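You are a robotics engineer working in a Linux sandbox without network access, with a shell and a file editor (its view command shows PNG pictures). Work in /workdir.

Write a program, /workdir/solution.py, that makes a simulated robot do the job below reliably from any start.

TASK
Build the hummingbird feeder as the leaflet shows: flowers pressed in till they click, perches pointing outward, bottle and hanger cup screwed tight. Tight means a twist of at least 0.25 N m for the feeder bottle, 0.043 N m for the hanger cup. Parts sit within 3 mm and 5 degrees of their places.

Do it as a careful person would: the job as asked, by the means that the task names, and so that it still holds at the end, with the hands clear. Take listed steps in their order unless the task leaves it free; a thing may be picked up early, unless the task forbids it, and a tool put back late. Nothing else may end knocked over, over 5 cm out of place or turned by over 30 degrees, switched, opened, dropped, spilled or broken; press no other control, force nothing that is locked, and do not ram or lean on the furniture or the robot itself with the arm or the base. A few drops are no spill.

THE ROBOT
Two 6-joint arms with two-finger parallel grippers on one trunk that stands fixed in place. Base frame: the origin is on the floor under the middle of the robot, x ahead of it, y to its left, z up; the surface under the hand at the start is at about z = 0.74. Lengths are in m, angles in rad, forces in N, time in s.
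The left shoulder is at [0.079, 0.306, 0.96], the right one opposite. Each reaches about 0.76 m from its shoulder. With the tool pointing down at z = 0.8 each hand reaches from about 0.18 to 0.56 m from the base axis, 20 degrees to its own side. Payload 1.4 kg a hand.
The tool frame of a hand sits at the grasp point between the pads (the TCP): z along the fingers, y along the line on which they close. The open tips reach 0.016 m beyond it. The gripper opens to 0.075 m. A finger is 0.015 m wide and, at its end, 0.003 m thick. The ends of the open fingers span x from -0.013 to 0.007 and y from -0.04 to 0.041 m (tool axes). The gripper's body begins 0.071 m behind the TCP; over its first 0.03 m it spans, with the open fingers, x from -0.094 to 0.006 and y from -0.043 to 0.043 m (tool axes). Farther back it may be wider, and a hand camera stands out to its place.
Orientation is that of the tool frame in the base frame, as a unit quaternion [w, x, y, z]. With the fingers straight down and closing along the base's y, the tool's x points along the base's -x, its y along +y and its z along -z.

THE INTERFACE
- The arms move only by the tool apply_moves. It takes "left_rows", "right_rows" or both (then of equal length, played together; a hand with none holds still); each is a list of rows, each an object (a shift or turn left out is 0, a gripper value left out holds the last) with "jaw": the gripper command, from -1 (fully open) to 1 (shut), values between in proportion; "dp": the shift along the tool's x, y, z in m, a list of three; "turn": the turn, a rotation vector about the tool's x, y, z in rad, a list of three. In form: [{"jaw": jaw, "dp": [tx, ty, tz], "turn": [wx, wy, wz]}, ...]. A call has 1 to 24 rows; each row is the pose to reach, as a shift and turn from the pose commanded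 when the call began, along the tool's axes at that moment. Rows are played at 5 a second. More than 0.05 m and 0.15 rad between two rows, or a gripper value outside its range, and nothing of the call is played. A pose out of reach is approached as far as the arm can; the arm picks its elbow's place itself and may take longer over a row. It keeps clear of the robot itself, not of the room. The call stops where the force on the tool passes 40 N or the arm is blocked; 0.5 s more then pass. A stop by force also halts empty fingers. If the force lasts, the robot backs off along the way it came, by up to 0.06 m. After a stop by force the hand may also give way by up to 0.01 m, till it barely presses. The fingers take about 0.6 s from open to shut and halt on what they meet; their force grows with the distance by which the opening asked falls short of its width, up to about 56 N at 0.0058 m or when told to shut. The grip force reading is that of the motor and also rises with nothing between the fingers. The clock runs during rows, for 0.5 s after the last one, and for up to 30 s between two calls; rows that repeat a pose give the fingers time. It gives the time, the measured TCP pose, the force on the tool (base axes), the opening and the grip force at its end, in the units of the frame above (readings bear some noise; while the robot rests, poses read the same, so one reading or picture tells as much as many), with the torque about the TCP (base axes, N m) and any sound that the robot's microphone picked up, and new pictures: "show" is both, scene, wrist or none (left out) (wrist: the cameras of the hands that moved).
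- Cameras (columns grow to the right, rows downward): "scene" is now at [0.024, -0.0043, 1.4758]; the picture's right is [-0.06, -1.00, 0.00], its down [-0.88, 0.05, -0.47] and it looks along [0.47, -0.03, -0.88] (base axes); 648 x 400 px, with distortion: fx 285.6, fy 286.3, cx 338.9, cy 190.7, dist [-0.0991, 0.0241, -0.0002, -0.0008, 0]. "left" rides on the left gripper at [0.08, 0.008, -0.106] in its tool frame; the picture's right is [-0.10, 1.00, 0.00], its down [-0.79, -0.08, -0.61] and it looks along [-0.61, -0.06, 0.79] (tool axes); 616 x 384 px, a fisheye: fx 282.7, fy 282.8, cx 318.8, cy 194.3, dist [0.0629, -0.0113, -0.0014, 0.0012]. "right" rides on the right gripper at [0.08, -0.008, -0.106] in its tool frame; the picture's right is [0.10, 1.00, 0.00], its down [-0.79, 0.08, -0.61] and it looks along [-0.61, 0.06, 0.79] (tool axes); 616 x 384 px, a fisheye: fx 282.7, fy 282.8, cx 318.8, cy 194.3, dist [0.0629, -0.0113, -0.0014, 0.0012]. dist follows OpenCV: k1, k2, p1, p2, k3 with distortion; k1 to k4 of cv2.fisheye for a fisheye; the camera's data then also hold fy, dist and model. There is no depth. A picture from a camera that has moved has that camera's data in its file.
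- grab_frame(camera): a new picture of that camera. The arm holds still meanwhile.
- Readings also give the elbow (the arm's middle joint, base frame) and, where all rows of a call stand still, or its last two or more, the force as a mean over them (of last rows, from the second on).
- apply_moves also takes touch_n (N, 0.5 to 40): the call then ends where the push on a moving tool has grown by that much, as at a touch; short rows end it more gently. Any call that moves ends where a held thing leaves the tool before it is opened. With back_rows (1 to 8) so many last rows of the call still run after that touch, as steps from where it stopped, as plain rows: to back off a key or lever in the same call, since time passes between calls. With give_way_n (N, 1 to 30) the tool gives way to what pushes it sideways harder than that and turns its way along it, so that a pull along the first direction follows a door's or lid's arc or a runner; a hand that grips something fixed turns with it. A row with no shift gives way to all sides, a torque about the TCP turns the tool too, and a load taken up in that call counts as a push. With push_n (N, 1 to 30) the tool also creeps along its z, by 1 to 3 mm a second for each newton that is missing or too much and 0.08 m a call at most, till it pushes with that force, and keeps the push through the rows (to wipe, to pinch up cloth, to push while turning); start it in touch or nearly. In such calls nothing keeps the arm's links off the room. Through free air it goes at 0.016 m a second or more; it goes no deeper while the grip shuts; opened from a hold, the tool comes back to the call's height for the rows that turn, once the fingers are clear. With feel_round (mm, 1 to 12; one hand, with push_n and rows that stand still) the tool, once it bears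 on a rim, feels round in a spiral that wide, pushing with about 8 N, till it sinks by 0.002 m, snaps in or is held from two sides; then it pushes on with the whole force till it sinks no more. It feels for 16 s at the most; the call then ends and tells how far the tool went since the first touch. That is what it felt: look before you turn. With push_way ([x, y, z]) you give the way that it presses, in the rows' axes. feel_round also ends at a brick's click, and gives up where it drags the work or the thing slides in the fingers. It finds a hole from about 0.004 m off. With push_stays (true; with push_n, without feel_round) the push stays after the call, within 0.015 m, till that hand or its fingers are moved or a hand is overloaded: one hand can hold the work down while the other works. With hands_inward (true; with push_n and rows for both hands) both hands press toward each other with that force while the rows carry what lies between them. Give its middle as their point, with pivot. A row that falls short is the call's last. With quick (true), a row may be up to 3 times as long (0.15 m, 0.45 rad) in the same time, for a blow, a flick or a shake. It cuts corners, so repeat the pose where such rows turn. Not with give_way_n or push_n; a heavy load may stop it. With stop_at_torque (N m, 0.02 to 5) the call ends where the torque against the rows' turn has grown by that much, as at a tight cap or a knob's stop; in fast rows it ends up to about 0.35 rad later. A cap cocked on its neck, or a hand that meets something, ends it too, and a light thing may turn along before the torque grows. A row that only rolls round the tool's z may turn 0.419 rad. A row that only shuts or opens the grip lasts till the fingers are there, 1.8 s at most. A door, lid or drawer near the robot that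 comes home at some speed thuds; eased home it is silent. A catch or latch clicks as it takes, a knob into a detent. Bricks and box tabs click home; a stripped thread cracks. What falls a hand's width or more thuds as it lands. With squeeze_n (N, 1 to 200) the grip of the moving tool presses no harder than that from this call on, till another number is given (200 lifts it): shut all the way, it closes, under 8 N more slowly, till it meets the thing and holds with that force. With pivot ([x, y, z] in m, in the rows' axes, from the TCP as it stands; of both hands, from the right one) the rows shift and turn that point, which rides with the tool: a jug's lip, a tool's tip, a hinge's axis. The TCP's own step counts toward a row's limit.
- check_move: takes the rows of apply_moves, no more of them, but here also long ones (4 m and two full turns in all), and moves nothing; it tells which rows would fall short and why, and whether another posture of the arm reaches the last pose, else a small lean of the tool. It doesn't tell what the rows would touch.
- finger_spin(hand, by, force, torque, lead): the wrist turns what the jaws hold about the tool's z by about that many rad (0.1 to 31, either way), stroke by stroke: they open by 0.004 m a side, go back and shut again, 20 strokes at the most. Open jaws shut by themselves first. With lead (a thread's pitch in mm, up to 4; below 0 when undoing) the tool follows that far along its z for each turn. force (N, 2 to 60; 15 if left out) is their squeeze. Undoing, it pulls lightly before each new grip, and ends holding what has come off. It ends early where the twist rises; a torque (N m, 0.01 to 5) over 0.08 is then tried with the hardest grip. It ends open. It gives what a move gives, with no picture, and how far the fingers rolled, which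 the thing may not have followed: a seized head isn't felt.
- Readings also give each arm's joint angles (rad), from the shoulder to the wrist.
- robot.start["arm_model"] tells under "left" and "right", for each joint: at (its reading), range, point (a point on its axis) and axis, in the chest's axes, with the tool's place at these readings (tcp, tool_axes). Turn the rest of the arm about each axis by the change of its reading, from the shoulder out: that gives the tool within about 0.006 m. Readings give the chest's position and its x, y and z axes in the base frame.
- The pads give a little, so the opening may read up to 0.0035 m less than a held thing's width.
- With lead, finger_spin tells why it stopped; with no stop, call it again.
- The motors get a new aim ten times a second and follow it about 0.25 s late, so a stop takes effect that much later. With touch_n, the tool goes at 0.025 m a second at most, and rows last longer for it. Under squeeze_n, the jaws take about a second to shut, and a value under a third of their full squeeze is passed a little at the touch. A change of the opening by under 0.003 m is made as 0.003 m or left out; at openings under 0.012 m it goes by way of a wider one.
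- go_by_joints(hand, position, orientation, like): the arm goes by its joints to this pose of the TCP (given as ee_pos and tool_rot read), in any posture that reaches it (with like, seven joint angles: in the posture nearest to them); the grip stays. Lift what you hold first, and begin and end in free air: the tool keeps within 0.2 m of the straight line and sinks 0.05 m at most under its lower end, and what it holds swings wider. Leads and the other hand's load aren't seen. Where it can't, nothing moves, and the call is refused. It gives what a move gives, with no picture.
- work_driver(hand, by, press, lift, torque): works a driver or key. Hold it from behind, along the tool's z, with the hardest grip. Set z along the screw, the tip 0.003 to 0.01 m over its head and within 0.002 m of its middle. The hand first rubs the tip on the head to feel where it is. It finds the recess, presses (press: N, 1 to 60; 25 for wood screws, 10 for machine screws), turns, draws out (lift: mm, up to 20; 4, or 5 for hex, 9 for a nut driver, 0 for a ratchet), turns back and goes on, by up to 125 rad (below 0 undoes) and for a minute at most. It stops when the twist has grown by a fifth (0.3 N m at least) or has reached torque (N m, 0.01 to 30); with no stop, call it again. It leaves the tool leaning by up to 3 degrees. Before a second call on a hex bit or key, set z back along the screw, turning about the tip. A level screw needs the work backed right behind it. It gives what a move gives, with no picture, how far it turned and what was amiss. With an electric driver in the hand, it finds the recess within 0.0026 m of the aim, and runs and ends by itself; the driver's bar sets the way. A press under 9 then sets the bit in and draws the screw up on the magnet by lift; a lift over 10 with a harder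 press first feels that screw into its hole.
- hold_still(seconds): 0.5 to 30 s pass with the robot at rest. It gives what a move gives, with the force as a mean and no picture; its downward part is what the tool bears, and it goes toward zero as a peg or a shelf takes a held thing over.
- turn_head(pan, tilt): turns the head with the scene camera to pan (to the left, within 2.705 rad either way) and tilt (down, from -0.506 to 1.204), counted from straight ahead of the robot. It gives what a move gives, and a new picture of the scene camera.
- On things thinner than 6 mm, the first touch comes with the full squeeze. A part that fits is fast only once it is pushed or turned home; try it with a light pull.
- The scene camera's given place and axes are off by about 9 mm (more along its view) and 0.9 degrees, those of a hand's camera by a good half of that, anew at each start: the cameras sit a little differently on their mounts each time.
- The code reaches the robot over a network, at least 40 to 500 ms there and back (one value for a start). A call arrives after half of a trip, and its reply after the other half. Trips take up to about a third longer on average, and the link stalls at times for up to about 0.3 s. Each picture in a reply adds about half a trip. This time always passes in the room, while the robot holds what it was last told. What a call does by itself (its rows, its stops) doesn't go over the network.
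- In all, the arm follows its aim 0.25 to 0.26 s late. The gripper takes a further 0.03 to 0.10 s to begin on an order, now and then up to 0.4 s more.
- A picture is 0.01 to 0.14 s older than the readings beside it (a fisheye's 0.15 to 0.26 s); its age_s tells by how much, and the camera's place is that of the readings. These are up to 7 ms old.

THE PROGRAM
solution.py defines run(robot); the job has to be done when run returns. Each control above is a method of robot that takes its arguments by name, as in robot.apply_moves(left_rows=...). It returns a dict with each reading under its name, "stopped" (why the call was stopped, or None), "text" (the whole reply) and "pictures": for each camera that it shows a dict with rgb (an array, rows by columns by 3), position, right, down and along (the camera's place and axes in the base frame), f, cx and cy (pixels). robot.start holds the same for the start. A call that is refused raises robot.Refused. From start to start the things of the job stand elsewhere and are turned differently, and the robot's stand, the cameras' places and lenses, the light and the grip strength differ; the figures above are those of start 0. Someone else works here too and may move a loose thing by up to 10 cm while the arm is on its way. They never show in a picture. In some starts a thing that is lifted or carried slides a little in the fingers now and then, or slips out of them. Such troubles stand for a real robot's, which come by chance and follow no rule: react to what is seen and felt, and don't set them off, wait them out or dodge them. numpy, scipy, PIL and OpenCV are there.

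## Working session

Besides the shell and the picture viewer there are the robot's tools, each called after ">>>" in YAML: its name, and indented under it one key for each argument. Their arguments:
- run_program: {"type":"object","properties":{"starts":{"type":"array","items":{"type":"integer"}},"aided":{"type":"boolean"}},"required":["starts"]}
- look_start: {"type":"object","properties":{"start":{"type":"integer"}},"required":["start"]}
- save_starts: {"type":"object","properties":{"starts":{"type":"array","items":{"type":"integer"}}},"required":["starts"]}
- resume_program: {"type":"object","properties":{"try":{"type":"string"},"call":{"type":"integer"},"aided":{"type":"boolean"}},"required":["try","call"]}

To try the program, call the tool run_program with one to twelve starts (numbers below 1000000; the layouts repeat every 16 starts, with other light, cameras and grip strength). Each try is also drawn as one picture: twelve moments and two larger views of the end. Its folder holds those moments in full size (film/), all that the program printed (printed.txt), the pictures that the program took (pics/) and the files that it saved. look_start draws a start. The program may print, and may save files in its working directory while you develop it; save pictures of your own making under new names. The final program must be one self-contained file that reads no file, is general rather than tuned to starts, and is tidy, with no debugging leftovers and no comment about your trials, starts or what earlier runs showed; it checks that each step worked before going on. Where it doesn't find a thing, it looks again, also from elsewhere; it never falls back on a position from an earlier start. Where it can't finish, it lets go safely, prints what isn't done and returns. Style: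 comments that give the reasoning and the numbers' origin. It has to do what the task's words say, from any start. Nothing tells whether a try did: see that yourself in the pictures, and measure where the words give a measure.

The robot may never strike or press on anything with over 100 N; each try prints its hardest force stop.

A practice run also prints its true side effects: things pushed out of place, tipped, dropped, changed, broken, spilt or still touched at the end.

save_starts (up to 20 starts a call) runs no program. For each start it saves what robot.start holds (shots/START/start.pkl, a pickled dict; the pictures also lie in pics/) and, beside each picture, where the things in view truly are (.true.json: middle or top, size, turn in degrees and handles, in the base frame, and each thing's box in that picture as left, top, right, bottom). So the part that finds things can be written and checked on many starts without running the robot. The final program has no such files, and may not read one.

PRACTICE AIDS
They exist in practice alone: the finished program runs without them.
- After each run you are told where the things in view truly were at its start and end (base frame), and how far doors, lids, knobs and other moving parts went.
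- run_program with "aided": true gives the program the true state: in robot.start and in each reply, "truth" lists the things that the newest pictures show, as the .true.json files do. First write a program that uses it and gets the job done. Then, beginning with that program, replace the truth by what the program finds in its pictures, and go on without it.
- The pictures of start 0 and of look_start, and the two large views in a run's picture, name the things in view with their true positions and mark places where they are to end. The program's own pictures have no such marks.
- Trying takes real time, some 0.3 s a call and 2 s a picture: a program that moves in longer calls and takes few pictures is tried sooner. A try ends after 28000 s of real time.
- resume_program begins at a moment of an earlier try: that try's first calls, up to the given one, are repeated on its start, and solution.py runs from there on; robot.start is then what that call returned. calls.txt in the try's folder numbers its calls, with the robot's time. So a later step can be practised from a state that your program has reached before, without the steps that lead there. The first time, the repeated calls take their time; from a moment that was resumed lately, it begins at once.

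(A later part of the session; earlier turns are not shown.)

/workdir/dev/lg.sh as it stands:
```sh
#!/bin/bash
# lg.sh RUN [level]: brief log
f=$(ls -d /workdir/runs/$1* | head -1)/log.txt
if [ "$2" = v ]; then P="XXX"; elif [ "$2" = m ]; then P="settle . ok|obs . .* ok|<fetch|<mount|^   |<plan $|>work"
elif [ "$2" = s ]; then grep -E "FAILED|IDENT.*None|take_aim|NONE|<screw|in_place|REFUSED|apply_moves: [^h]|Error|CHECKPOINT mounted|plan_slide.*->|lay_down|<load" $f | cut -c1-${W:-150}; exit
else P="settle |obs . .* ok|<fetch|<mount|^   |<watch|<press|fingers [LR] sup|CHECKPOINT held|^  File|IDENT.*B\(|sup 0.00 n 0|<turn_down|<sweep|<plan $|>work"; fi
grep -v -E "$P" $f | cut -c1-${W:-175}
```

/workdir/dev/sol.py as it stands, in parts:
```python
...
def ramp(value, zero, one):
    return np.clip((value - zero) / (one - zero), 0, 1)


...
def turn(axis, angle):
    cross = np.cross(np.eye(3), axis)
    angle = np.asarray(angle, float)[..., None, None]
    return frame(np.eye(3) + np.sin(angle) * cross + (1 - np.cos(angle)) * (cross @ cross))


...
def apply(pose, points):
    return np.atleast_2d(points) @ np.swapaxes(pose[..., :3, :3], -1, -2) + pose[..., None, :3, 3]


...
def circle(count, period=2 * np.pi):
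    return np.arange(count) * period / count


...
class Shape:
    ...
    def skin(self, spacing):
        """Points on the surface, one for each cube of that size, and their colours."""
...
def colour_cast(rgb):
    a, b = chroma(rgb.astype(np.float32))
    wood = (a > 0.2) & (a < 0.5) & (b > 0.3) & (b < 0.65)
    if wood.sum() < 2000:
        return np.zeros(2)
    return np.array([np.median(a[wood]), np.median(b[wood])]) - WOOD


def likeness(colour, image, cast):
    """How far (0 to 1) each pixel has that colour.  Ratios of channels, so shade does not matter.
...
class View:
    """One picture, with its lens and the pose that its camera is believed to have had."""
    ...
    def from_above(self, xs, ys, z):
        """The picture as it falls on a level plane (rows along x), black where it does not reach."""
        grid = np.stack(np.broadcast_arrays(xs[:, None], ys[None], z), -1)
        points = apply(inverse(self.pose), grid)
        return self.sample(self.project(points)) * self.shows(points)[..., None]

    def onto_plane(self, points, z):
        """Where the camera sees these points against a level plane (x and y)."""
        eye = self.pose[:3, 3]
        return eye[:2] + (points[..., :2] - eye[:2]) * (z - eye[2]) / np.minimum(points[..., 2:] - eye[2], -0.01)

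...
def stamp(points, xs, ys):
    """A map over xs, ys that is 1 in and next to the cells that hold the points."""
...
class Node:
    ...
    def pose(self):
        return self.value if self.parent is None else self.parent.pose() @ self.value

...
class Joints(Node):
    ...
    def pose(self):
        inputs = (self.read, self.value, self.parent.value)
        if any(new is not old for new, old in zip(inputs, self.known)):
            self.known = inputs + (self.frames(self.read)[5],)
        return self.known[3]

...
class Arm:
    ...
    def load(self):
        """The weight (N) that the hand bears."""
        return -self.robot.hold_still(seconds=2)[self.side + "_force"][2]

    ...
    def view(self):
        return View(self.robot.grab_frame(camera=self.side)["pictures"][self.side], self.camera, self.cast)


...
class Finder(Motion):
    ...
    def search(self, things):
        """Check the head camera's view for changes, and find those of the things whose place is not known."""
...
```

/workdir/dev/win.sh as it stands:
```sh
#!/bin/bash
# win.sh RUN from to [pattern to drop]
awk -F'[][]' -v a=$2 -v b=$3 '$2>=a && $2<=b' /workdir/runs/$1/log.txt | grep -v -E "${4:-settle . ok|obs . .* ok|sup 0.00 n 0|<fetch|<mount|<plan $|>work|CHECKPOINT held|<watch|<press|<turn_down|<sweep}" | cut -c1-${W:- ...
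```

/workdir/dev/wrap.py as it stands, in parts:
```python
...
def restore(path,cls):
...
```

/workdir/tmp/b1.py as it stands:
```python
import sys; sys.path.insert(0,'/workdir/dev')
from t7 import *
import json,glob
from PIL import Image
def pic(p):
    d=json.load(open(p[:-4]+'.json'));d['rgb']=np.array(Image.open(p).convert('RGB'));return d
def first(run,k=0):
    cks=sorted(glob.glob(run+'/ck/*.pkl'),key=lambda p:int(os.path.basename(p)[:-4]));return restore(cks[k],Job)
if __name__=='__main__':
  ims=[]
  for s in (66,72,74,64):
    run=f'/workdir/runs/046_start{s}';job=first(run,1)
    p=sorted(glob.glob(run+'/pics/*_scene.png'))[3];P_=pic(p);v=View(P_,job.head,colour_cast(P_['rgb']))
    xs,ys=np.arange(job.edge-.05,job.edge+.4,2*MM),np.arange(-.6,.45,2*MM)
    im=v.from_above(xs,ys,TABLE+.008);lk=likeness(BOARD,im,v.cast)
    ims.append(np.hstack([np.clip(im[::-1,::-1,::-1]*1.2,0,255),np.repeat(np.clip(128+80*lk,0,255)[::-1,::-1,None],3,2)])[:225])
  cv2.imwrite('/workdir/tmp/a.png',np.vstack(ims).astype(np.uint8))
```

```bash
cd /workdir/tmp; cat > b2.py <<'E'
from b1 import *
import re
def board_map(job,view,kind,thr=0.12):
    cell=3*MM
    xs, ys = np.arange(job.edge - 0.1, job.edge+0.4, cell), np.arange(-0.68, 0.5, cell)
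    plane=TABLE+0.008
    like=ndimage.gaussian_filter(likeness(BOARD, view.from_above(xs, ys, plane), view.cast),1.2)
    free=(xs[:, None] < np.interp(ys, WALL_YS, job.wall) - 0.008)*1.
    for thing in job.things:
        if thing.known:
            covered = stamp(view.onto_plane(apply(thing.pose(), thing.shape.skin(3 * MM)[0]), plane), xs, ys)
            free = free * (1 - cv2.dilate(covered, np.ones((3, 3), np.uint8)))
    slope=np.array(np.gradient(like));slope=slope*free/np.maximum(np.hypot(*slope),thr)
    half=kind.shape.vertices.max(0)[:2]
    steps=np.arange(-45,46)*cell;grid=np.stack(np.broadcast_arrays(steps[:,None],steps,0),-1)
    best=-1
    for t in turn(Z,circle(45,np.pi)):
        inside=ramp((abs(grid@t[:3,:2])-half).max(-1),cell,-cell)
        k=np.array(np.gradient(inside))
        best=np.maximum(best,sum(cv2.filter2D(a,-1,b,borderType=0) for a,b in zip(slope,k))/np.hypot(*k).sum())
    i,j=np.nonzero((best==ndimage.maximum_filter(best,25))&(best>0.1))
    o=np.argsort(-best[i,j])[:5]
    return np.c_[xs[i],ys[j],best[i,j]][o],like
for s in range(64,76):
    run=f'/workdir/runs/046_start{s}';job=first(run,1)
    cks=sorted(glob.glob(run+'/ck/*.pkl'),key=lambda p:int(os.path.basename(p)[:-4]))
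    n=int(re.search(r'\[(\d+)\] IDENT',open(run+'/log.txt').read()).group(1))
    # first checkpoint with things known
    for c in cks:
        job=restore(c,Job)
        if sum(t.known for t in job.things)>=11: break
    ps_=sorted(glob.glob(run+'/pics/*_scene.png'))
    P_=pic(ps_[3]);v=View(P_,job.head,colour_cast(P_['rgb']))
    tr=json.load(open(f'/workdir/shots/{s%16}/pics/000_scene.true.json'))['things']
    print(s,os.path.basename(c),os.path.basename(ps_[3]),[(t['name'][:6],t['centre'][:2]) for t in tr if 'rack' in t['name']])
    bs=job.things[-3:];kn=[b.known for b in bs];pos=[b.pose()[:2,3] for b in bs]
    for b in bs: b.known=False
    for b,p,k in zip(bs,pos,kn):
        t0=time.time();r,like=board_map(job,v,b.kind)
        print('   ',b.kind.name[:6],p.round(2) if k else None,' '.join('(%.2f %.2f %.2f)'%tuple(x) for x in r),'%.1fs'%(time.time()-t0))
E
cd /workdir/tmp/m; OMP_NUM_THREADS=1 PYTHONPATH=/workdir/tmp python3 ../b2.py
```

```text
Traceback (most recent call last):
  File "/workdir/tmp/m/../b2.py", line 1, in <module>
    from b1 import *
  File "/workdir/tmp/b1.py", line 2, in <module>
    from t7 import *
  File "/workdir/dev/t7.py", line 1, in <module>
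    from wrap import *
  File "/workdir/dev/wrap.py", line 4, in <module>
    import build, numpy as np, cv2
ModuleNotFoundError: No module named 'cv2'
```

```bash
echo $PYTHONPATH; cd /workdir/tmp/m; OMP_NUM_THREADS=1 python3 ../b2.py
```

```text
64 177.pkl 063_scene.png [('bottle', [0.43, -0.26])]
    bottle [ 0.43 -0.25] (0.55 -0.34 0.81) (0.43 -0.25 0.80) (0.35 -0.58 0.48) (0.24 0.24 0.46) (0.24 0.15 0.46) 0.3s
    flower [0.55 0.22] (0.54 0.22 0.87) (0.56 -0.32 0.48) (0.28 -0.34 0.45) (0.26 0.04 0.45) (0.39 0.07 0.44) 0.3s
    perch  [ 0.56 -0.32] (0.55 -0.32 0.82) (0.35 -0.51 0.58) (0.43 -0.27 0.56) (0.43 -0.23 0.50) (0.54 0.22 0.49) 0.3s
65 184.pkl 061_scene.png [('bottle', [0.358, -0.231])]
    bottle [ 0.36 -0.22] (0.36 -0.22 0.94) (0.51 -0.30 0.66) (0.49 0.22 0.51) (0.28 0.41 0.43) (0.30 -0.59 0.43) 0.3s
    flower [0.51 0.24] (0.51 0.24 0.86) (0.22 -0.04 0.78) (0.22 -0.12 0.77) (0.22 0.07 0.75) (0.22 -0.18 0.73) 0.3s
    perch  [ 0.51 -0.32] (0.51 -0.32 0.72) (0.35 -0.24 0.66) (0.23 -0.24 0.64) (0.23 -0.29 0.61) (0.50 0.24 0.52) 0.3s
66 149.pkl 064_scene.png [('bottle', [0.451, -0.247])]
    bottle None (0.62 -0.32 0.71) (0.45 -0.24 0.68) (0.57 0.24 0.51) (0.32 -0.37 0.43) (0.30 0.26 0.42) 0.3s
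    flower [0.59 0.26] (0.59 0.26 0.85) (0.60 -0.30 0.57) (0.34 -0.48 0.49) (0.31 0.02 0.47) (0.33 -0.10 0.46) 0.3s
    perch  [ 0.62 -0.3 ] (0.62 -0.30 0.73) (0.58 0.26 0.55) (0.30 0.03 0.47) (0.45 -0.26 0.46) (0.50 -0.53 0.44) 0.3s
67 182.pkl 070_scene.png [('bottle', [0.444, -0.304])]
    bottle [ 0.44 -0.3 ] (0.56 -0.33 0.76) (0.44 -0.30 0.73) (0.56 -0.38 0.70) (0.55 0.16 0.54) (0.34 -0.53 0.49) 0.3s
    flower [0.56 0.18] (0.55 0.18 0.83) (0.56 0.09 0.54) (0.57 -0.36 0.49) (0.45 -0.28 0.44) (0.26 0.10 0.43) 0.3s
    perch  [ 0.56 -0.36] (0.56 -0.36 0.81) (0.55 0.18 0.63) (0.56 -0.31 0.58) (0.43 -0.28 0.54) (0.34 -0.51 0.52) 0.3s
68 160.pkl 062_scene.png [('bottle', [0.48, -0.26])]
    bottle [ 0.48 -0.27] (0.48 -0.27 0.76) (0.60 -0.36 0.71) (0.60 -0.31 0.53) (0.31 0.28 0.45) (0.31 0.22 0.42) 0.3s
    flower [0.62 0.18] (0.61 0.18 0.81) (0.61 0.11 0.62) (0.33 -0.48 0.49) (0.59 -0.34 0.46) (0.33 -0.52 0.46) 0.3s
    perch  [ 0.61 -0.34] (0.60 -0.34 0.73) (0.60 -0.45 0.48) (0.32 -0.48 0.48) (0.48 -0.29 0.46) (0.61 0.18 0.43) 0.3s
69 158.pkl 068_scene.png [('bottle', [0.33, -0.36])]
    bottle [ 0.31 -0.36] (0.31 -0.36 0.84) (0.43 -0.45 0.70) (0.22 0.18 0.50) (0.44 0.12 0.50) (0.23 0.27 0.48) 0.3s
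    flower [0.46 0.11] (0.45 0.11 0.96) (0.43 -0.43 0.57) (0.21 0.22 0.55) (0.21 0.36 0.51) (0.21 0.10 0.49) 0.3s
    perch  [ 0.44 -0.43] (0.44 -0.43 0.81) (0.31 -0.38 0.64) (0.44 0.11 0.60) (0.30 0.30 0.51) (0.45 0.02 0.48) 0.3s
70 215.pkl 062_scene.png [('bottle', [0.33, -0.26])]
    bottle [ 0.32 -0.27] (0.32 -0.27 0.92) (0.44 -0.36 0.76) (0.29 0.39 0.54) (0.24 0.36 0.46) (0.45 0.19 0.46) 0.3s
    flower [0.47 0.18] (0.46 0.17 0.92) (0.43 -0.34 0.51) (0.43 -0.40 0.49) (0.31 0.38 0.48) (0.31 -0.29 0.47) 0.3s
    perch  [ 0.44 -0.35] (0.44 -0.34 0.83) (0.32 -0.29 0.74) (0.23 -0.51 0.60) (0.45 0.17 0.54) (0.31 0.39 0.46) 0.3s
71 177.pkl 066_scene.png [('bottle', [0.43, -0.16])]
    bottle [ 0.43 -0.15] (0.43 -0.15 0.82) (0.56 -0.24 0.80) (0.56 -0.19 0.72) (0.35 -0.54 0.65) (0.35 -0.48 0.64) 0.3s
    flower [0.55 0.31] (0.55 0.31 0.89) (0.26 0.04 0.50) (0.26 0.13 0.48) (0.27 -0.24 0.47) (0.26 0.18 0.45) 0.3s
    perch  [ 0.57 -0.21] (0.56 -0.21 0.79) (0.55 0.31 0.67) (0.43 -0.17 0.58) (0.56 0.24 0.53) (0.25 0.13 0.52) 0.3s
72 200.pkl 065_scene.png [('bottle', [0.25, -0.21])]
    bottle None (0.40 -0.30 0.65) (0.39 -0.25 0.60) (0.25 -0.21 0.57) (0.25 -0.57 0.54) (0.30 -0.57 0.51) 0.3s
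    flower [0.39 0.23] (0.38 0.23 0.89) (0.24 -0.51 0.63) (0.29 -0.55 0.57) (0.27 0.43 0.54) (0.20 -0.56 0.51) 0.3s
    perch  [ 0.4  -0.27] (0.40 -0.27 0.79) (0.29 -0.55 0.66) (0.39 -0.22 0.61) (0.25 -0.55 0.57) (0.34 -0.49 0.57) 0.3s
73 190.pkl 065_scene.png [('bottle', [0.28, -0.31])]
    bottle None (0.27 -0.31 0.73) (0.39 -0.38 0.65) (0.39 -0.34 0.58) (0.39 0.12 0.57) (0.26 -0.38 0.52) 0.3s
    flower [0.41 0.14] (0.40 0.13 0.94) (0.38 -0.37 0.53) (0.29 0.34 0.49) (0.22 0.42 0.44) (0.32 -0.38 0.39) 0.3s
    perch  [ 0.39 -0.37] (0.39 -0.36 0.72) (0.39 0.13 0.68) (0.27 -0.29 0.56) (0.39 -0.31 0.55) (0.40 0.06 0.51) 0.3s
74 184.pkl 064_scene.png [('bottle', [0.37, -0.303])]
    bottle [0.19 0.27] (0.49 -0.35 0.76) (0.36 -0.30 0.53) (0.48 0.18 0.49) (0.28 -0.56 0.47) (0.28 -0.51 0.44) 0.3s
    flower [0.5  0.19] (0.49 0.19 0.96) (0.21 -0.08 0.70) (0.21 -0.14 0.67) (0.21 -0.28 0.66) (0.21 -0.21 0.64) 0.3s
    perch  [ 0.5  -0.33] (0.49 -0.33 0.88) (0.21 -0.36 0.65) (0.21 -0.31 0.64) (0.21 -0.17 0.61) (0.49 0.19 0.59) 0.3s
75 162.pkl 065_scene.png [('bottle', [0.33, -0.16])]
    bottle [ 0.31 -0.16] (0.32 -0.16 0.76) (0.44 -0.25 0.73) (0.23 -0.48 0.56) (0.23 -0.54 0.52) (0.27 -0.11 0.50) 0.3s
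    flower [0.45 0.29] (0.44 0.28 0.96) (0.43 -0.24 0.51) (0.20 0.18 0.48) (0.43 -0.34 0.48) (0.32 -0.18 0.48) 0.3s
    perch  [ 0.44 -0.24] (0.44 -0.24 0.89) (0.44 0.28 0.57) (0.32 -0.18 0.55) (0.43 0.36 0.47) (0.23 -0.50 0.45) 0.3s
```

```bash
cd /workdir; for s in 64 65 66 67 68 69 70 71 72 73 74 75; do echo == $s; grep -E "in_place perch" runs/046_start$s/log.txt | sed 's/in_place perch //; s/aside/a/; s/height/h/; s/angle/g/' | tr '\n' ';'; echo; done
```

```text
== 64
[372] 3 a 4.0 h 4.3 g 2.3;[397] 3 a 0.3 h -0.1 g 1.6;[432] 2 a 1.4 h -0.1 g 1.0;[486] 1 a 1.5 h 0.5 g 1.2;[988] 1 a 1.0 h -0.3 g 0.3;[992] 2 a 0.9 h -1.2 g 3.0;[999] 3 a 0.3 h -0.1 g 0.9;
== 65
[382] 3 a 4.5 h 2.2 g 4.6;[1200] 3 a 2.6 h 3.3 g 3.2;[1224] 3 a 1.4 h -0.5 g 2.4;[1319] 2 a 3.2 h 3.4 g 2.1;[1347] 2 a 2.4 h 3.8 g 2.9;[1397] 2 a 2.4 h 4.1 g 2.9;[1425] 2 a 2.7 h 4.6 g 3.0;[1453] 2 a 2.2 h 4.2 g 2.7;[1502] 2 a 3.1 h 5.6 g 3.2;[1527] 2 a 4.1 h 7.3 g 3.9;[1566] 2 a 6.9 h 7.5 g 2.6;[1624] 2 a 2.1 h 2.0 g 3.7;[1705] 1 a 1.3 h -0.0 g 1.4;[2414] 1 a 0.1 h -0.2 g 0.3;
== 66
[380] 3 a 1.5 h -0.0 g 0.8;[729] 1 a 1.2 h 0.6 g 4.0;
== 67
[378] 2 a 2.1 h -1.0 g 1.8;[509] 3 a 3.0 h 0.5 g 2.1;[639] 1 a 3.6 h 3.4 g 3.0;[682] 1 a 4.5 h 4.4 g 4.0;[725] 1 a 4.3 h 5.0 g 1.8;[748] 1 a 4.5 h 5.6 g 2.1;[797] 1 a 3.5 h 3.9 g 2.0;[819] 1 a 4.0 h 5.2 g 3.4;[859] 1 a 3.1 h 3.6 g 2.1;[897] 1 a 0.3 h -0.3 g 0.7;[1257] 1 a 0.2 h -0.3 g 0.7;[1261] 2 a 0.2 h 0.0 g 0.6;[1270] 3 a 0.6 h 0.0 g 1.0;
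== 68
[379] 3 a 2.0 h 0.2 g 2.6;[506] 2 a 4.4 h 1.9 g 2.8;[544] 2 a 0.7 h 1.7 g 1.2;
== 69
[431] 3 a 1.0 h 1.4 g 2.3;[507] 2 a 0.8 h -1.1 g 0.4;[590] 1 a 0.7 h 0.0 g 1.2;[1046] 1 a 0.3 h 0.2 g 0.2;[1053] 2 a 0.2 h -0.2 g 1.2;[1060] 3 a 0.5 h -0.1 g 0.8;
== 70
[502] 3 a 0.7 h -1.5 g 0.7;[535] 1 a 1.6 h -1.3 g 1.3;[571] 2 a 0.2 h 3.4 g 10.4;[594] 2 a 4.7 h 5.4 g 2.6;[616] 2 a 1.5 h -0.5 g 1.1;[977] 1 a 0.3 h -0.1 g 0.9;[982] 2 a 0.6 h 0.0 g 1.6;[985] 3 a 0.2 h -0.1 g 0.8;
== 71
[438] 3 a 0.3 h -0.7 g 1.0;[473] 1 a 1.6 h -1.2 g 3.3;[553] 2 a 0.6 h 2.8 g 8.1;[575] 2 a 4.4 h 4.5 g 3.6;[597] 2 a 3.5 h 5.3 g 3.7;[645] 2 a 1.8 h 2.2 g 1.7;[971] 1 a 0.0 h 0.0 g 0.7;[974] 2 a 0.3 h 0.1 g 1.2;[978] 3 a 0.2 h -0.3 g 0.8;
== 72
[446] 3 a 1.0 h 1.7 g 1.6;[486] 1 a 5.8 h 5.8 g 2.2;[526] 1 a 4.8 h 1.5 g 5.4;[560] 1 a 2.7 h 0.2 g 2.6;[641] 2 a 1.4 h -0.7 g 2.7;
== 73
[361] 3 a 0.5 h -0.6 g 0.9;[392] 2 a 1.5 h -1.0 g 2.4;[424] 1 a 0.3 h 2.5 g 6.9;[446] 1 a 4.0 h 6.3 g 3.3;[467] 1 a 3.1 h 5.2 g 3.2;[508] 1 a 1.1 h -1.1 g 2.7;[1014] 1 a 0.3 h -0.3 g 0.5;[1018] 2 a 0.2 h 0.0 g 0.7;[1021] 3 a 0.3 h 0.2 g 3.2;
== 74
[375] 3 a 1.4 h -0.6 g 2.7;[407] 2 a 1.1 h 2.1 g 7.1;[429] 2 a 1.4 h 0.4 g 2.5;[507] 1 a 2.9 h 3.1 g 1.6;[528] 1 a 1.0 h -1.0 g 0.7;
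== 75
[326] 3 a 3.0 h 3.2 g 1.7;[348] 3 a 1.5 h 1.5 g 1.2;[396] 2 a 2.5 h 0.3 g 2.4;[478] 1 a 2.5 h 2.5 g 1.8;[501] 1 a 1.1 h -0.6 g 1.3;[874] 1 a 0.5 h -0.3 g 0.4;[877] 2 a 0.2 h -0.2 g 0.8;[884] 3 a 0.2 h -0.1 g 0.6;
```

```bash
cd /workdir; cat dev/ov.py; dev/win.sh 046_start70 555 572 'settle . ok'; dev/win.sh 046_start73 1015 1022 xxx
```

```text
import sys,glob,cv2,numpy as np
def tile(ims,cols,out):
    h=max(i.shape[0] for i in ims);w=max(i.shape[1] for i in ims)
    ims=[cv2.copyMakeBorder(i,0,h-i.shape[0],0,w-i.shape[1],0) for i in ims]
    while len(ims)%cols: ims.append(np.zeros_like(ims[0]))
    cv2.imwrite(out,np.vstack([np.hstack(ims[i:i+cols]) for i in range(0,len(ims),cols)]))
run=glob.glob('/workdir/runs/'+sys.argv[1].replace(':','_start')+('' if ':' in sys.argv[1] else '_*'))[0];ims=[]
for pat in sys.argv[2:]:
    if pat[0]=='p':
        calls=[int(l.split()[0]) for l in open(run+'/calls.txt') if 'grab_frame' in l or 'turn_head' in l]
        fs=sorted((f for f in glob.glob(f'{run}/pics/*.png') if '/000_' not in f),key=lambda f:int(f.split('/')[-1].split('_')[0]));calls=calls[-len(fs):]
        for f in [f for c,f in zip(calls,fs) if c>=int(pat[1:])][:1]:
            im=cv2.imread(f);cv2.putText(im,f.split('/')[-1],(3,12),0,.45,(255,255,255),1);ims.append(im)
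    elif '-' in pat:
        a,b=map(int,pat.split('-'));ims+=[cv2.imread(f) for f in sorted(glob.glob(f'{run}/ov/*')) if a<=int(f.split('/')[-1][:4])<=b]
    else: ims+=[cv2.imread(f) for f in sorted(glob.glob(f'{run}/ov/*{pat}*'))]
print(len(ims));tile(ims,min(len(ims),4 if ims[0].shape[1]<400 else 2),'/workdir/tmp/a.png')
[556] obs R basin ok sup 0.78 n 407 rel [-1.5 -1.0 -1.7 mm -0.1 -0.1 -0.6 deg] own 2.0 0.2s
[556] obs R perch9 ok sup 0.77 0.77 n 84 rel [-0.1 0.0 0.1 mm 0.2 -0.2 0.0 deg] own 0.1 0.1s
[556] <watch 2/1 in base (-32.2 53.5 40.4 | yaw 120.5 tilt 0.7) sd [0.4 0.3 0.3 mm 0.3 0.3 0.3 deg] F 0.5
[558] obs R basin ok sup 0.78 n 529 rel [-0.3 -0.4 -0.1 mm 0.1 0.0 -0.1 deg] own 0.3 0.2s
[558] obs R perch9 ok sup 0.67 0.70 n 71 rel [-0.2 0.0 0.1 mm 0.0 -0.0 0.1 deg] own 0.2 0.1s
[558] <watch 2/1 in base (-31.4 55.3 26.5 | yaw 120.2 tilt 0.6) sd [0.4 0.3 0.2 mm 0.2 0.2 0.3 deg] F 0.6
[561] settle r NO 3 [1.4 0.4 -2.1 mm -0.5 -0.2 -0.2 deg] -> [1.2 0.0 0.0 mm -0.8 -0.2 0.1 deg]
[563] <plunge aim [-32.5  56.3   3.4] at [ 0.5 -0.4  6. ] mouth 18.0 F [0.9 1.  0.3]
[564] obs R basin ok sup 0.73 0.74 n 691 rel [0.4 -0.3 0.1 mm 0.2 0.1 -0.1 deg] own 0.3 0.8s
[564] obs R perch9 ok sup 0.61 0.65 0.44 0.62 0.48 0.61 0.40 0.66 0.61 0.66 0.64 0.39 0.39 0.51 n 42 rel [-0.0 0.0 0.0 mm 0.0 -0.0 0.0 deg] own 0.0 0.5s
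[564] <watch 2/1 in base (-32.9 57.1 9.1 | yaw 120.2 tilt 0.4) sd [0.4 0.2 0.2 mm 0.2 0.2 0.2 deg] F 0.3
[566] <press [-0. -0. -8.] z 43.1 F [0.8, 1.6, 5.1] w 13.2
[567] <press [ -0.  -0. -14.] z 40.9 F [-1.2, 1.3, 12.9] w 13.2
[571] obs R basin ok sup 0.73 0.73 n 678 rel [1.4 -0.8 0.8 mm 0.1 0.0 -0.1 deg] own 0.6 0.9s
[571] obs R perch9 ok sup 0.23 0.75 0.72 0.70 0.72 0.76 0.73 0.74 0.73 0.76 0.76 0.76 0.77 0.71 n 55 rel [-0.5 -0.2 -2.4 mm 0.1 10.1 -0.1 deg] own 2.5 0.4s
[571] <watch 2/1 in base (-32.3 56.4 6.8 | yaw 120.5 tilt 10.4) sd [1.2 0.3 0.4 mm 0.4 0.4 0.3 deg] F -1.2
[571] in_place perch 2 aside 0.2 height 3.4 angle 10.4
[571] FAILED the perch is not on its seat
[1018] obs R basin ok sup 0.65 n 571 rel [1.4 0.5 0.4 mm 0.0 0.0 0.4 deg] own 0.5 0.3s
[1018] obs R perch7 ok sup 0.83 n 123 rel [0.0 0.0 0.1 mm 0.0 0.1 -0.1 deg] own 0.0 0.0s
[1018] <watch 2/1 in base (-32.6 56.4 3.4 | yaw 120.0 tilt 0.7) sd [0.2 0.2 0.2 mm 0.4 0.3 0.2 deg] F 0.5
[1018] in_place perch 2 aside 0.2 height 0.0 angle 0.7
[1018] <watch 0/0 in base (-32.8 -56.3 3.6 | yaw -118.5 tilt 1.1) sd [0.2 0.2 0.2 mm 0.4 0.3 0.5 deg] F []
[1021] obs R basin ok sup 0.52 0.58 n 385 rel [-1.2 -0.2 0.3 mm -0.1 0.3 0.1 deg] own 0.3 0.5s
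[1021] obs R perch5 ok sup 0.81 n 81 rel [0.1 0.1 0.0 mm 0.3 0.2 0.9 deg] own 0.1 0.0s
[1021] <watch 2/1 in base (-32.8 -56.4 3.6 | yaw -117.1 tilt 1.3) sd [0.2 0.2 0.2 mm 0.3 0.2 0.3 deg] F -0.5
[1021] in_place perch 3 aside 0.3 height 0.2 angle 3.2
[1021] CHECKPOINT stage perch 1 t=1902 cpu=158
[1021] >work_through 
```

```bash
cd /workdir; python3 dev/ov.py 046:70 0564R_perch 0571R_perch 0594R_perch 0616R_perch; cp tmp/a.png tmp/b.png;  python3 dev/ov.py 046:71 0553R_perch 0553L_perch 0575R_perch 0575L_perch 0597 0645; python3 -c "
import cv2,numpy as np
a=cv2.imread('/workdir/tmp/b.png');b=cv2.imread('/workdir/tmp/a.png');cv2.imwrite('/workdir/tmp/a.png',np.vstack([a,b[:330]]))"
```

```text
3
6Traceback (most recent call last):
  File "<string>", line 3, in <module>
    a=cv2.imread('/workdir/tmp/b.png');b=cv2.imread('/workdir/tmp/a.png');cv2.imwrite('/workdir/tmp/a.png',np.vstack([a,b[:330]]))
                                                                                                           ~~~~~~~~~^^^^^^^^^^^^^
    return _nx.concatenate(arrs, 0, dtype=dtype, casting=casting)
           ~~~~~~~~~~~~~~~^^^^^^^^^^^^^^^^^^^^^^^^^^^^^^^^^^^^^^^
ValueError: all the input array dimensions except for the concatenation axis must match exactly, but along dimension 1, the array at index 0 has size 990 and the array at index 1 has size 1320
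```

View /workdir/tmp/a.png

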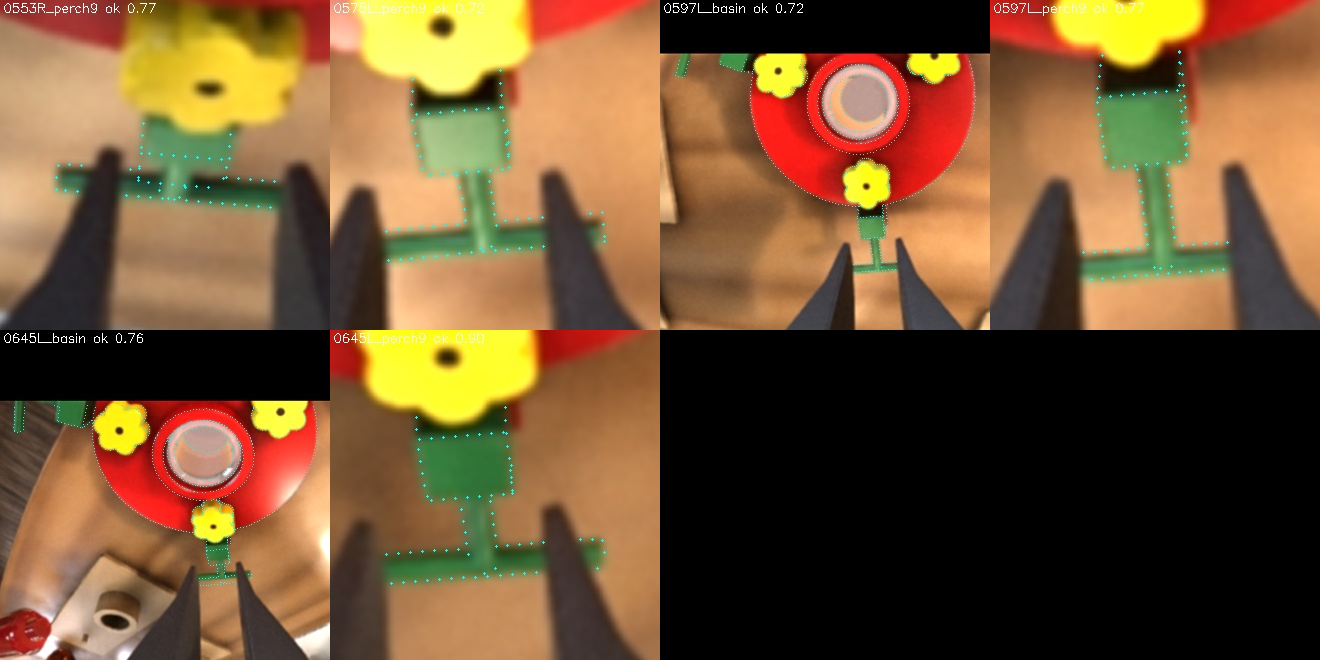

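```bash
cd /workdir; W=130 dev/lg.sh 046_start65 s | grep -v -E "in_place|IDENT.*None|not on its seat" | head -70
```

```text
[205] CHECKPOINT mounted cover t=327 cpu=44
[209] <plan_slide (458.2 -11.5 1.2 | yaw 2.0 tilt 0.1) unease 12.3 edge 0.253 -> (398.2 68.5 1.2 | yaw 2.0 tilt 0.1) 0.4
[259] CHECKPOINT mounted flower 3 t=406 cpu=51
[287] CHECKPOINT mounted flower 2 t=448 cpu=55
[323] CHECKPOINT mounted flower 1 t=494 cpu=59
[327] <plan_slide (397.0 69.6 1.5 | yaw 1.4 tilt 0.1) unease 2.6 edge 0.253 -> (357.0 49.6 1.5 | yaw 1.4 tilt 0.1) 0.0
[398] apply_moves: stopped in row 7 (right hand): the held thing left the tool; the commanded pose is now the measured one
[398] >take_aim right lag [ -4. -17. -19.  23.  -3.  -5.] F [-1.1 -0.1 -0.5]
[399] FAILED the right arm stopped: stopped in row 7 (right hand): the held thing left the tool; the commanded pose is now the mea
[505] >take_aim right lag [  5.  55.  35. -64.   7.  -0.] F [-1.5 -2.5 13.5]
[515] >take_aim right lag [  5.  57.  29. -44.  -9.  -4.] F [-1.4 -1.4 11.8]
[520] >take_aim right lag [ -6.  -1.  28. -16. -14.  -6.] F [1.3 0.4 4.6]
[526] >take_aim right lag [ -1.  52.  30. -26.  -2.  -3.] F [-2.1 -1.8 11.3]
[536] >take_aim right lag [ -3.  55.  25. -15.  -6.  -0.] F [-1.7 -1.9 11.2]
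[550] >take_aim right lag [ 4. 60. 18. -2.  6.  1.] F [-3.  -3.9 12.3]
[562] >take_aim right lag [-2. 38. 13. 42.  1.  1.] F [-2.1 -2.3  7. ]
[568] >take_aim right lag [-4. 16. -0. 43. -9. -5.] F [-1.  -0.9  1.5]
[571] FAILED the basin is not where it was
[583] >take_aim right lag [-1. 40. 16. 32. 10. -6.] F [-2.4 -2.2  8.7]
[588] >take_aim right lag [-6. 18. -2. 36. -3. -4.] F [-0.3 -0.9  1.5]
[594] >take_aim right lag [ 1. 40.  3. 31. 10. -8.] F [-2.5 -2.8  7.8]
[599] >take_aim right lag [-6. 20. -6. 39. -4. -4.] F [0.  0.3 1.2]
[605] >take_aim right lag [ 0. 41.  6. 25. 14. -6.] F [-2.4 -2.1  6.2]
[608] FAILED the basin is not where it was
[617] >take_aim right lag [ 4. 40. 15. 25. 22. -3.] F [-1.  -2.2  7.4]
[627] >take_aim right lag [-2. 47.  8. 20. 14. -5.] F [-2.6 -3.4  7.3]
[637] >take_aim right lag [ 2. 46.  8. 22. 22. -8.] F [-1.8 -2.4  6.4]
[647] >take_aim right lag [ -1.  49.   9.   7.  23. -10.] F [-3.  -2.5  9. ]
[654] >take_aim right lag [ 6. 19. -5. 38. 18. -8.] F [-0.1 -0.2  2.5]
[661] >take_aim right lag [ 4. 44. 12. 10. 19. -3.] F [-1.5 -1.8  7.6]
[665] FAILED the basin is not where it was
[676] >take_aim right lag [-2. 45. 14. 10. 21. -7.] F [-1.  -1.3  6.2]
[681] >take_aim right lag [ 5. 19. -5. 38. 17. -2.] F [-0.8 -0.5  0.9]
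[687] >take_aim right lag [ 4. 47.  9. 15. 17. -5.] F [-2.  -2.5  8.1]
[697] >take_aim right lag [ 1. 46. 10. 14. 28. -6.] F [-1.1 -2.5  7.8]
[702] >take_aim right lag [ 6. 19. -6. 43. 20. -9.] F [-0.2 -0.9  2.4]
[708] >take_aim right lag [ 3. 43. 12. 17. 18. -7.] F [-1.5 -2.3  8.6]
[722] >take_aim right lag [  1.  46.  -0.  11.  14. -11.] F [-2.6 -3.2  7.5]
[734] >take_aim right lag [ 4. 42. 14. 11. 16. -3.] F [-0.9 -2.3  6.2]
[738] FAILED the basin is not where it was
[738] FAILED the perch cannot be brought to its seat
[739] >lay_down right perch9
[796] <plan_slide (396.6 126.1 0.3 | yaw 28.1 tilt 0.1) unease 14.1 edge 0.253 -> (396.6 346.1 0.3 | yaw 28.1 tilt 0.1) 5.4
[820] FAILED the left camera does not find the perch
[868] <plan_slide (399.4 341.4 0.8 | yaw 28.0 tilt 0.0) unease 13.1 edge 0.253 -> (339.4 101.4 0.8 | yaw 3.0 tilt 0.0) 0.6
[894] FAILED the left camera does not find the perch
[932] FAILED the left arm finds no place to look from
[960] <plan_slide (341.9 104.7 0.7 | yaw 3.3 tilt 0.0) unease 7.6 edge 0.253 -> (341.9 64.7 0.7 | yaw 3.3 tilt 0.0) 0.0
[998] FAILED the left fingers have not closed on the perch
[1080] <plan_slide (340.7 70.8 0.4 | yaw 3.2 tilt 0.1) unease 5.0 edge 0.253 -> (340.7 70.8 0.4 | yaw -46.8 tilt 0.1) 0.1
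[1119] FAILED the left fingers have not closed on the perch
[1142] <plan_slide (342.5 70.7 0.5 | yaw -45.7 tilt 0.1) unease 7.9 edge 0.253 -> (342.5 110.7 0.5 | yaw -70.7 tilt 0.1) 0.8
[1172] FAILED the perch is not where it was
[1224] CHECKPOINT mounted perch 3 t=1783 cpu=176
[1261] FAILED the left fingers have not closed on the perch
[1264] >lay_down right perch7
[1351] <plan_slide (339.1 107.0 0.8 | yaw -68.7 tilt 0.1) unease 5.6 edge 0.253 -> (339.1 47.0 0.8 | yaw -68.7 tilt 0.1) 0.0
[1457] <plan_slide (339.2 51.6 1.1 | yaw -67.5 tilt 0.1) unease 5.2 edge 0.253 -> (339.2 51.6 1.1 | yaw -117.5 tilt 0.1) 0.0
[1570] <plan_slide (341.5 50.6 0.9 | yaw -115.1 tilt 0.1) unease 4.9 edge 0.253 -> (361.5 70.6 0.9 | yaw -140.1 tilt 0.1) 0.4
[1624] CHECKPOINT mounted perch 2 t=2345 cpu=209
[1705] CHECKPOINT mounted perch 1 t=2456 cpu=216
[1871] <screw True turned 898
[1875] CHECKPOINT mounted bottle t=2738 cpu=233
[1884] FAILED the right camera does not find the hanger cup
[1909] FAILED no hand can mount the hanger cup as it is held
[1909] >lay_down right cup
[1969] FAILED the left arm finds no free way
[1969] >lay_down right cup
[1994] <plan_slide (365.3 68.6 0.7 | yaw -154.5 tilt 0.0) unease 5.0 edge 0.253 -> (345.3 48.6 0.7 | yaw -179.5 tilt 0.0) 0.0
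[2035] FAILED no hand can mount the hanger cup as it is held
```

```bash
cd /workdir; W=190 dev/win.sh 046_start65 382 530 'settle . ok|obs . (basin|cover|flower).* ok|sup 0.00 n 0|<fetch|<mount|<plan $|>work|CHECKPOINT held|<press'
```

```text
[382] obs R perch5 ok sup 0.22 0.76 0.71 0.71 0.67 0.75 0.78 0.76 0.71 0.78 0.79 0.74 0.19 0.77 n 108 rel [4.4 -1.7 -3.1 mm -2.5 -2.2 2.2 deg] own 5.6 0.4s
[382] <watch 2/1 in base (-36.4 -58.5 5.6 | yaw -117.6 tilt 4.0) sd [1.1 0.5 0.9 mm 0.8 0.7 0.4 deg] F -1.4
[382] in_place perch 3 aside 4.5 height 2.2 angle 4.6
[382] FAILED the perch is not on its seat
[386] <plan_slide (359.4 48.0 0.4 | yaw 0.8 tilt 0.1) unease 0.1 edge 0.253 none
[386] >grasp right perch5 (324.4 -10.0 5.2 | yaw -116.8 tilt 3.6) k65 w13 at [ 4.666  0.    40.949] z [-0.259  0.    -0.966] open 29 tilt 14 c 0.0
[391] obs R perch5 ok sup 0.71 0.83 n 111 rel [1.0 0.2 -0.3 mm 0.5 0.2 -0.6 deg] own 0.3 0.1s
[393] obs R perch5 ok sup 0.79 n 115 rel [0.2 0.1 -0.3 mm 0.3 0.1 -0.0 deg] own 0.2 0.0s
[398] apply_moves: stopped in row 7 (right hand): the held thing left the tool; the commanded pose is now the measured one
[398] >take_aim right lag [ -4. -17. -19.  23.  -3.  -5.] F [-1.1 -0.1 -0.5]
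[399] FAILED the right arm stopped: stopped in row 7 (right hand): the held thing left the tool; the commanded pose is now the measured one
[459] IDENT at [0.614 0.139] -> None [0.15 0.14 0.13 0.13 0.11 0.11] 4.9s
[462] IDENT at [0.614 0.139] -> None [0.24 0.15 0.14 0.14 0.14 0.14] 5.9s
[472] IDENT at [0.614 0.154] -> None [0.15 0.15 0.13 0.12 0.11 0.11] 3.5s
[476] IDENT at [0.614 0.154] -> None [0.17 0.16 0.14 0.12 0.11 0.1 ] 2.1s
[479] <plan_slide (358.8 47.9 0.6 | yaw 0.7 tilt 0.1) unease 0.1 edge 0.253 none
[479] >grasp right perch9 (524.7 -422.3 10.9 | yaw -160.5 tilt 43.2) k65 w13 at [ 4.666  0.    40.949] z [-0.259  0.    -0.966] open 29 tilt 57 c 0.7
[484] obs R perch9 ok sup 0.84 n 109 rel [-0.6 -1.5 -0.5 mm -0.5 0.1 0.1 deg] own 0.3 0.1s
[488] obs R perch9 ok sup 0.83 n 117 rel [-0.3 0.0 -0.1 mm -0.2 0.0 0.0 deg] own 0.1 0.0s
[493] obs R perch9 ok sup 0.86 n 114 rel [-0.4 -1.4 -0.2 mm -0.9 -0.2 0.1 deg] own 1.5 0.0s
[493] <take width 13.2 grip off [-1.1 -0.2 1.2 mm -0.6 0.4 -0.1 deg]
[493] >insert right seat [-32.5   -56.292   3.4  ] basin (358.8 48.0 0.6 | yaw 0.7 tilt 0.0)
[499] obs R perch9 ok sup 0.68 0.67 n 116 rel [0.4 -0.0 0.2 mm -0.1 -0.3 0.1 deg] own 0.5 0.1s
[499] <watch 2/1 in base (-33.5 -55.7 40.2 | yaw -119.5 tilt 0.3) sd [0.5 0.2 0.5 mm 0.3 0.4 0.2 deg] F 1.0
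[501] obs R perch9 ok sup 0.71 0.65 n 115 rel [0.1 -0.0 0.1 mm -0.0 -0.1 0.0 deg] own 0.1 0.1s
[501] <watch 2/1 in base (-31.6 -56.3 35.9 | yaw -120.2 tilt 0.1) sd [0.4 0.2 0.4 mm 0.3 0.3 0.2 deg] F 9.7
[504] settle r NO 3 [0.5 -0.8 -11.5 mm 0.0 0.1 0.2 deg] -> [1.3 -0.4 -11.5 mm 0.1 -0.1 0.1 deg]
[505] >take_aim right lag [  5.  55.  35. -64.   7.  -0.] F [-1.5 -2.5 13.5]
[507] <plunge aim [-32.5 -56.3   3.4] at [-3.   0.7 32.6] mouth 18.0 F [-0.5 -1.1  3.6]
[508] obs R perch9 ok sup 0.44 0.64 0.62 0.44 0.60 0.63 0.65 0.45 0.63 0.53 0.61 0.57 0.58 0.53 n 115 rel [1.4 -0.1 0.4 mm -0.3 -2.1 -0.1 deg] own 1.5 0.8s
[508] <watch 2/1 in base (-30.6 -55.8 36.3 | yaw -120.4 tilt 1.5) sd [0.6 0.2 0.6 mm 0.4 0.5 0.3 deg] F 3.6
[511] obs R perch9 ok sup 0.65 0.63 n 117 rel [-0.3 -0.0 -0.2 mm -0.1 0.1 0.0 deg] own 0.3 0.1s
[511] <watch 2/1 in base (-29.4 -54.1 36.0 | yaw -120.2 tilt 0.9) sd [0.5 0.2 0.4 mm 0.3 0.4 0.2 deg] F 4.0
[514] settle r NO 3 [4.0 -2.1 -11.5 mm -0.3 -0.9 0.2 deg] -> [4.2 -2.1 -10.9 mm -0.3 -0.9 0.2 deg]
[515] >take_aim right lag [  5.  57.  29. -44.  -9.  -4.] F [-1.4 -1.4 11.8]
[517] <plunge aim [-33.1 -56.4   3.4] at [-6.3  2.5 32.2] mouth 18.0 F [0.9 1.  3.1]
[518] obs R perch9 ok sup 0.25 0.63 0.23 0.57 0.66 0.63 0.66 0.52 0.63 0.61 0.64 0.62 0.54 0.56 n 119 rel [0.9 -0.0 0.0 mm -0.1 -2.4 -0.2 deg] own 0.9 0.5s
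[518] <watch 2/1 in base (-28.4 -52.5 35.8 | yaw -120.3 tilt 1.0) sd [0.6 0.2 0.6 mm 0.4 0.5 0.3 deg] F 3.1
[520] >take_aim right lag [ -6.  -1.  28. -16. -14.  -6.] F [1.3 0.4 4.6]
[522] obs R perch9 ok sup 0.65 0.66 n 115 rel [0.1 0.0 0.0 mm 0.1 -0.1 -0.0 deg] own 0.1 0.1s
[522] <watch 2/1 in base (-27.5 -51.6 35.7 | yaw -120.1 tilt 1.3) sd [0.5 0.2 0.4 mm 0.3 0.4 0.2 deg] F 1.0
[525] settle r NO 3 [7.2 -2.6 -11.2 mm -0.8 -1.0 0.1 deg] -> [6.9 -2.2 -10.5 mm -0.8 -0.9 0.1 deg]
[526] >take_aim right lag [ -1.  52.  30. -26.  -2.  -3.] F [-2.1 -1.8 11.3]
[528] <plunge aim [-33.1 -56.4   3.4] at [-11.2   2.2  31.4] mouth 18.0 F [-0.9 -0.7  3.4]
[529] obs R perch9 ok sup 0.24 0.70 0.25 0.66 0.75 0.74 0.73 0.71 0.57 0.70 0.67 0.75 0.57 0.68 n 112 rel [2.6 0.3 1.0 mm 0.4 -4.6 0.0 deg] own 2.8 0.5s
[529] <watch 2/1 in base (-26.2 -50.0 36.1 | yaw -119.8 tilt 2.3) sd [0.7 0.2 0.6 mm 0.3 0.9 0.3 deg] F 3.4
```

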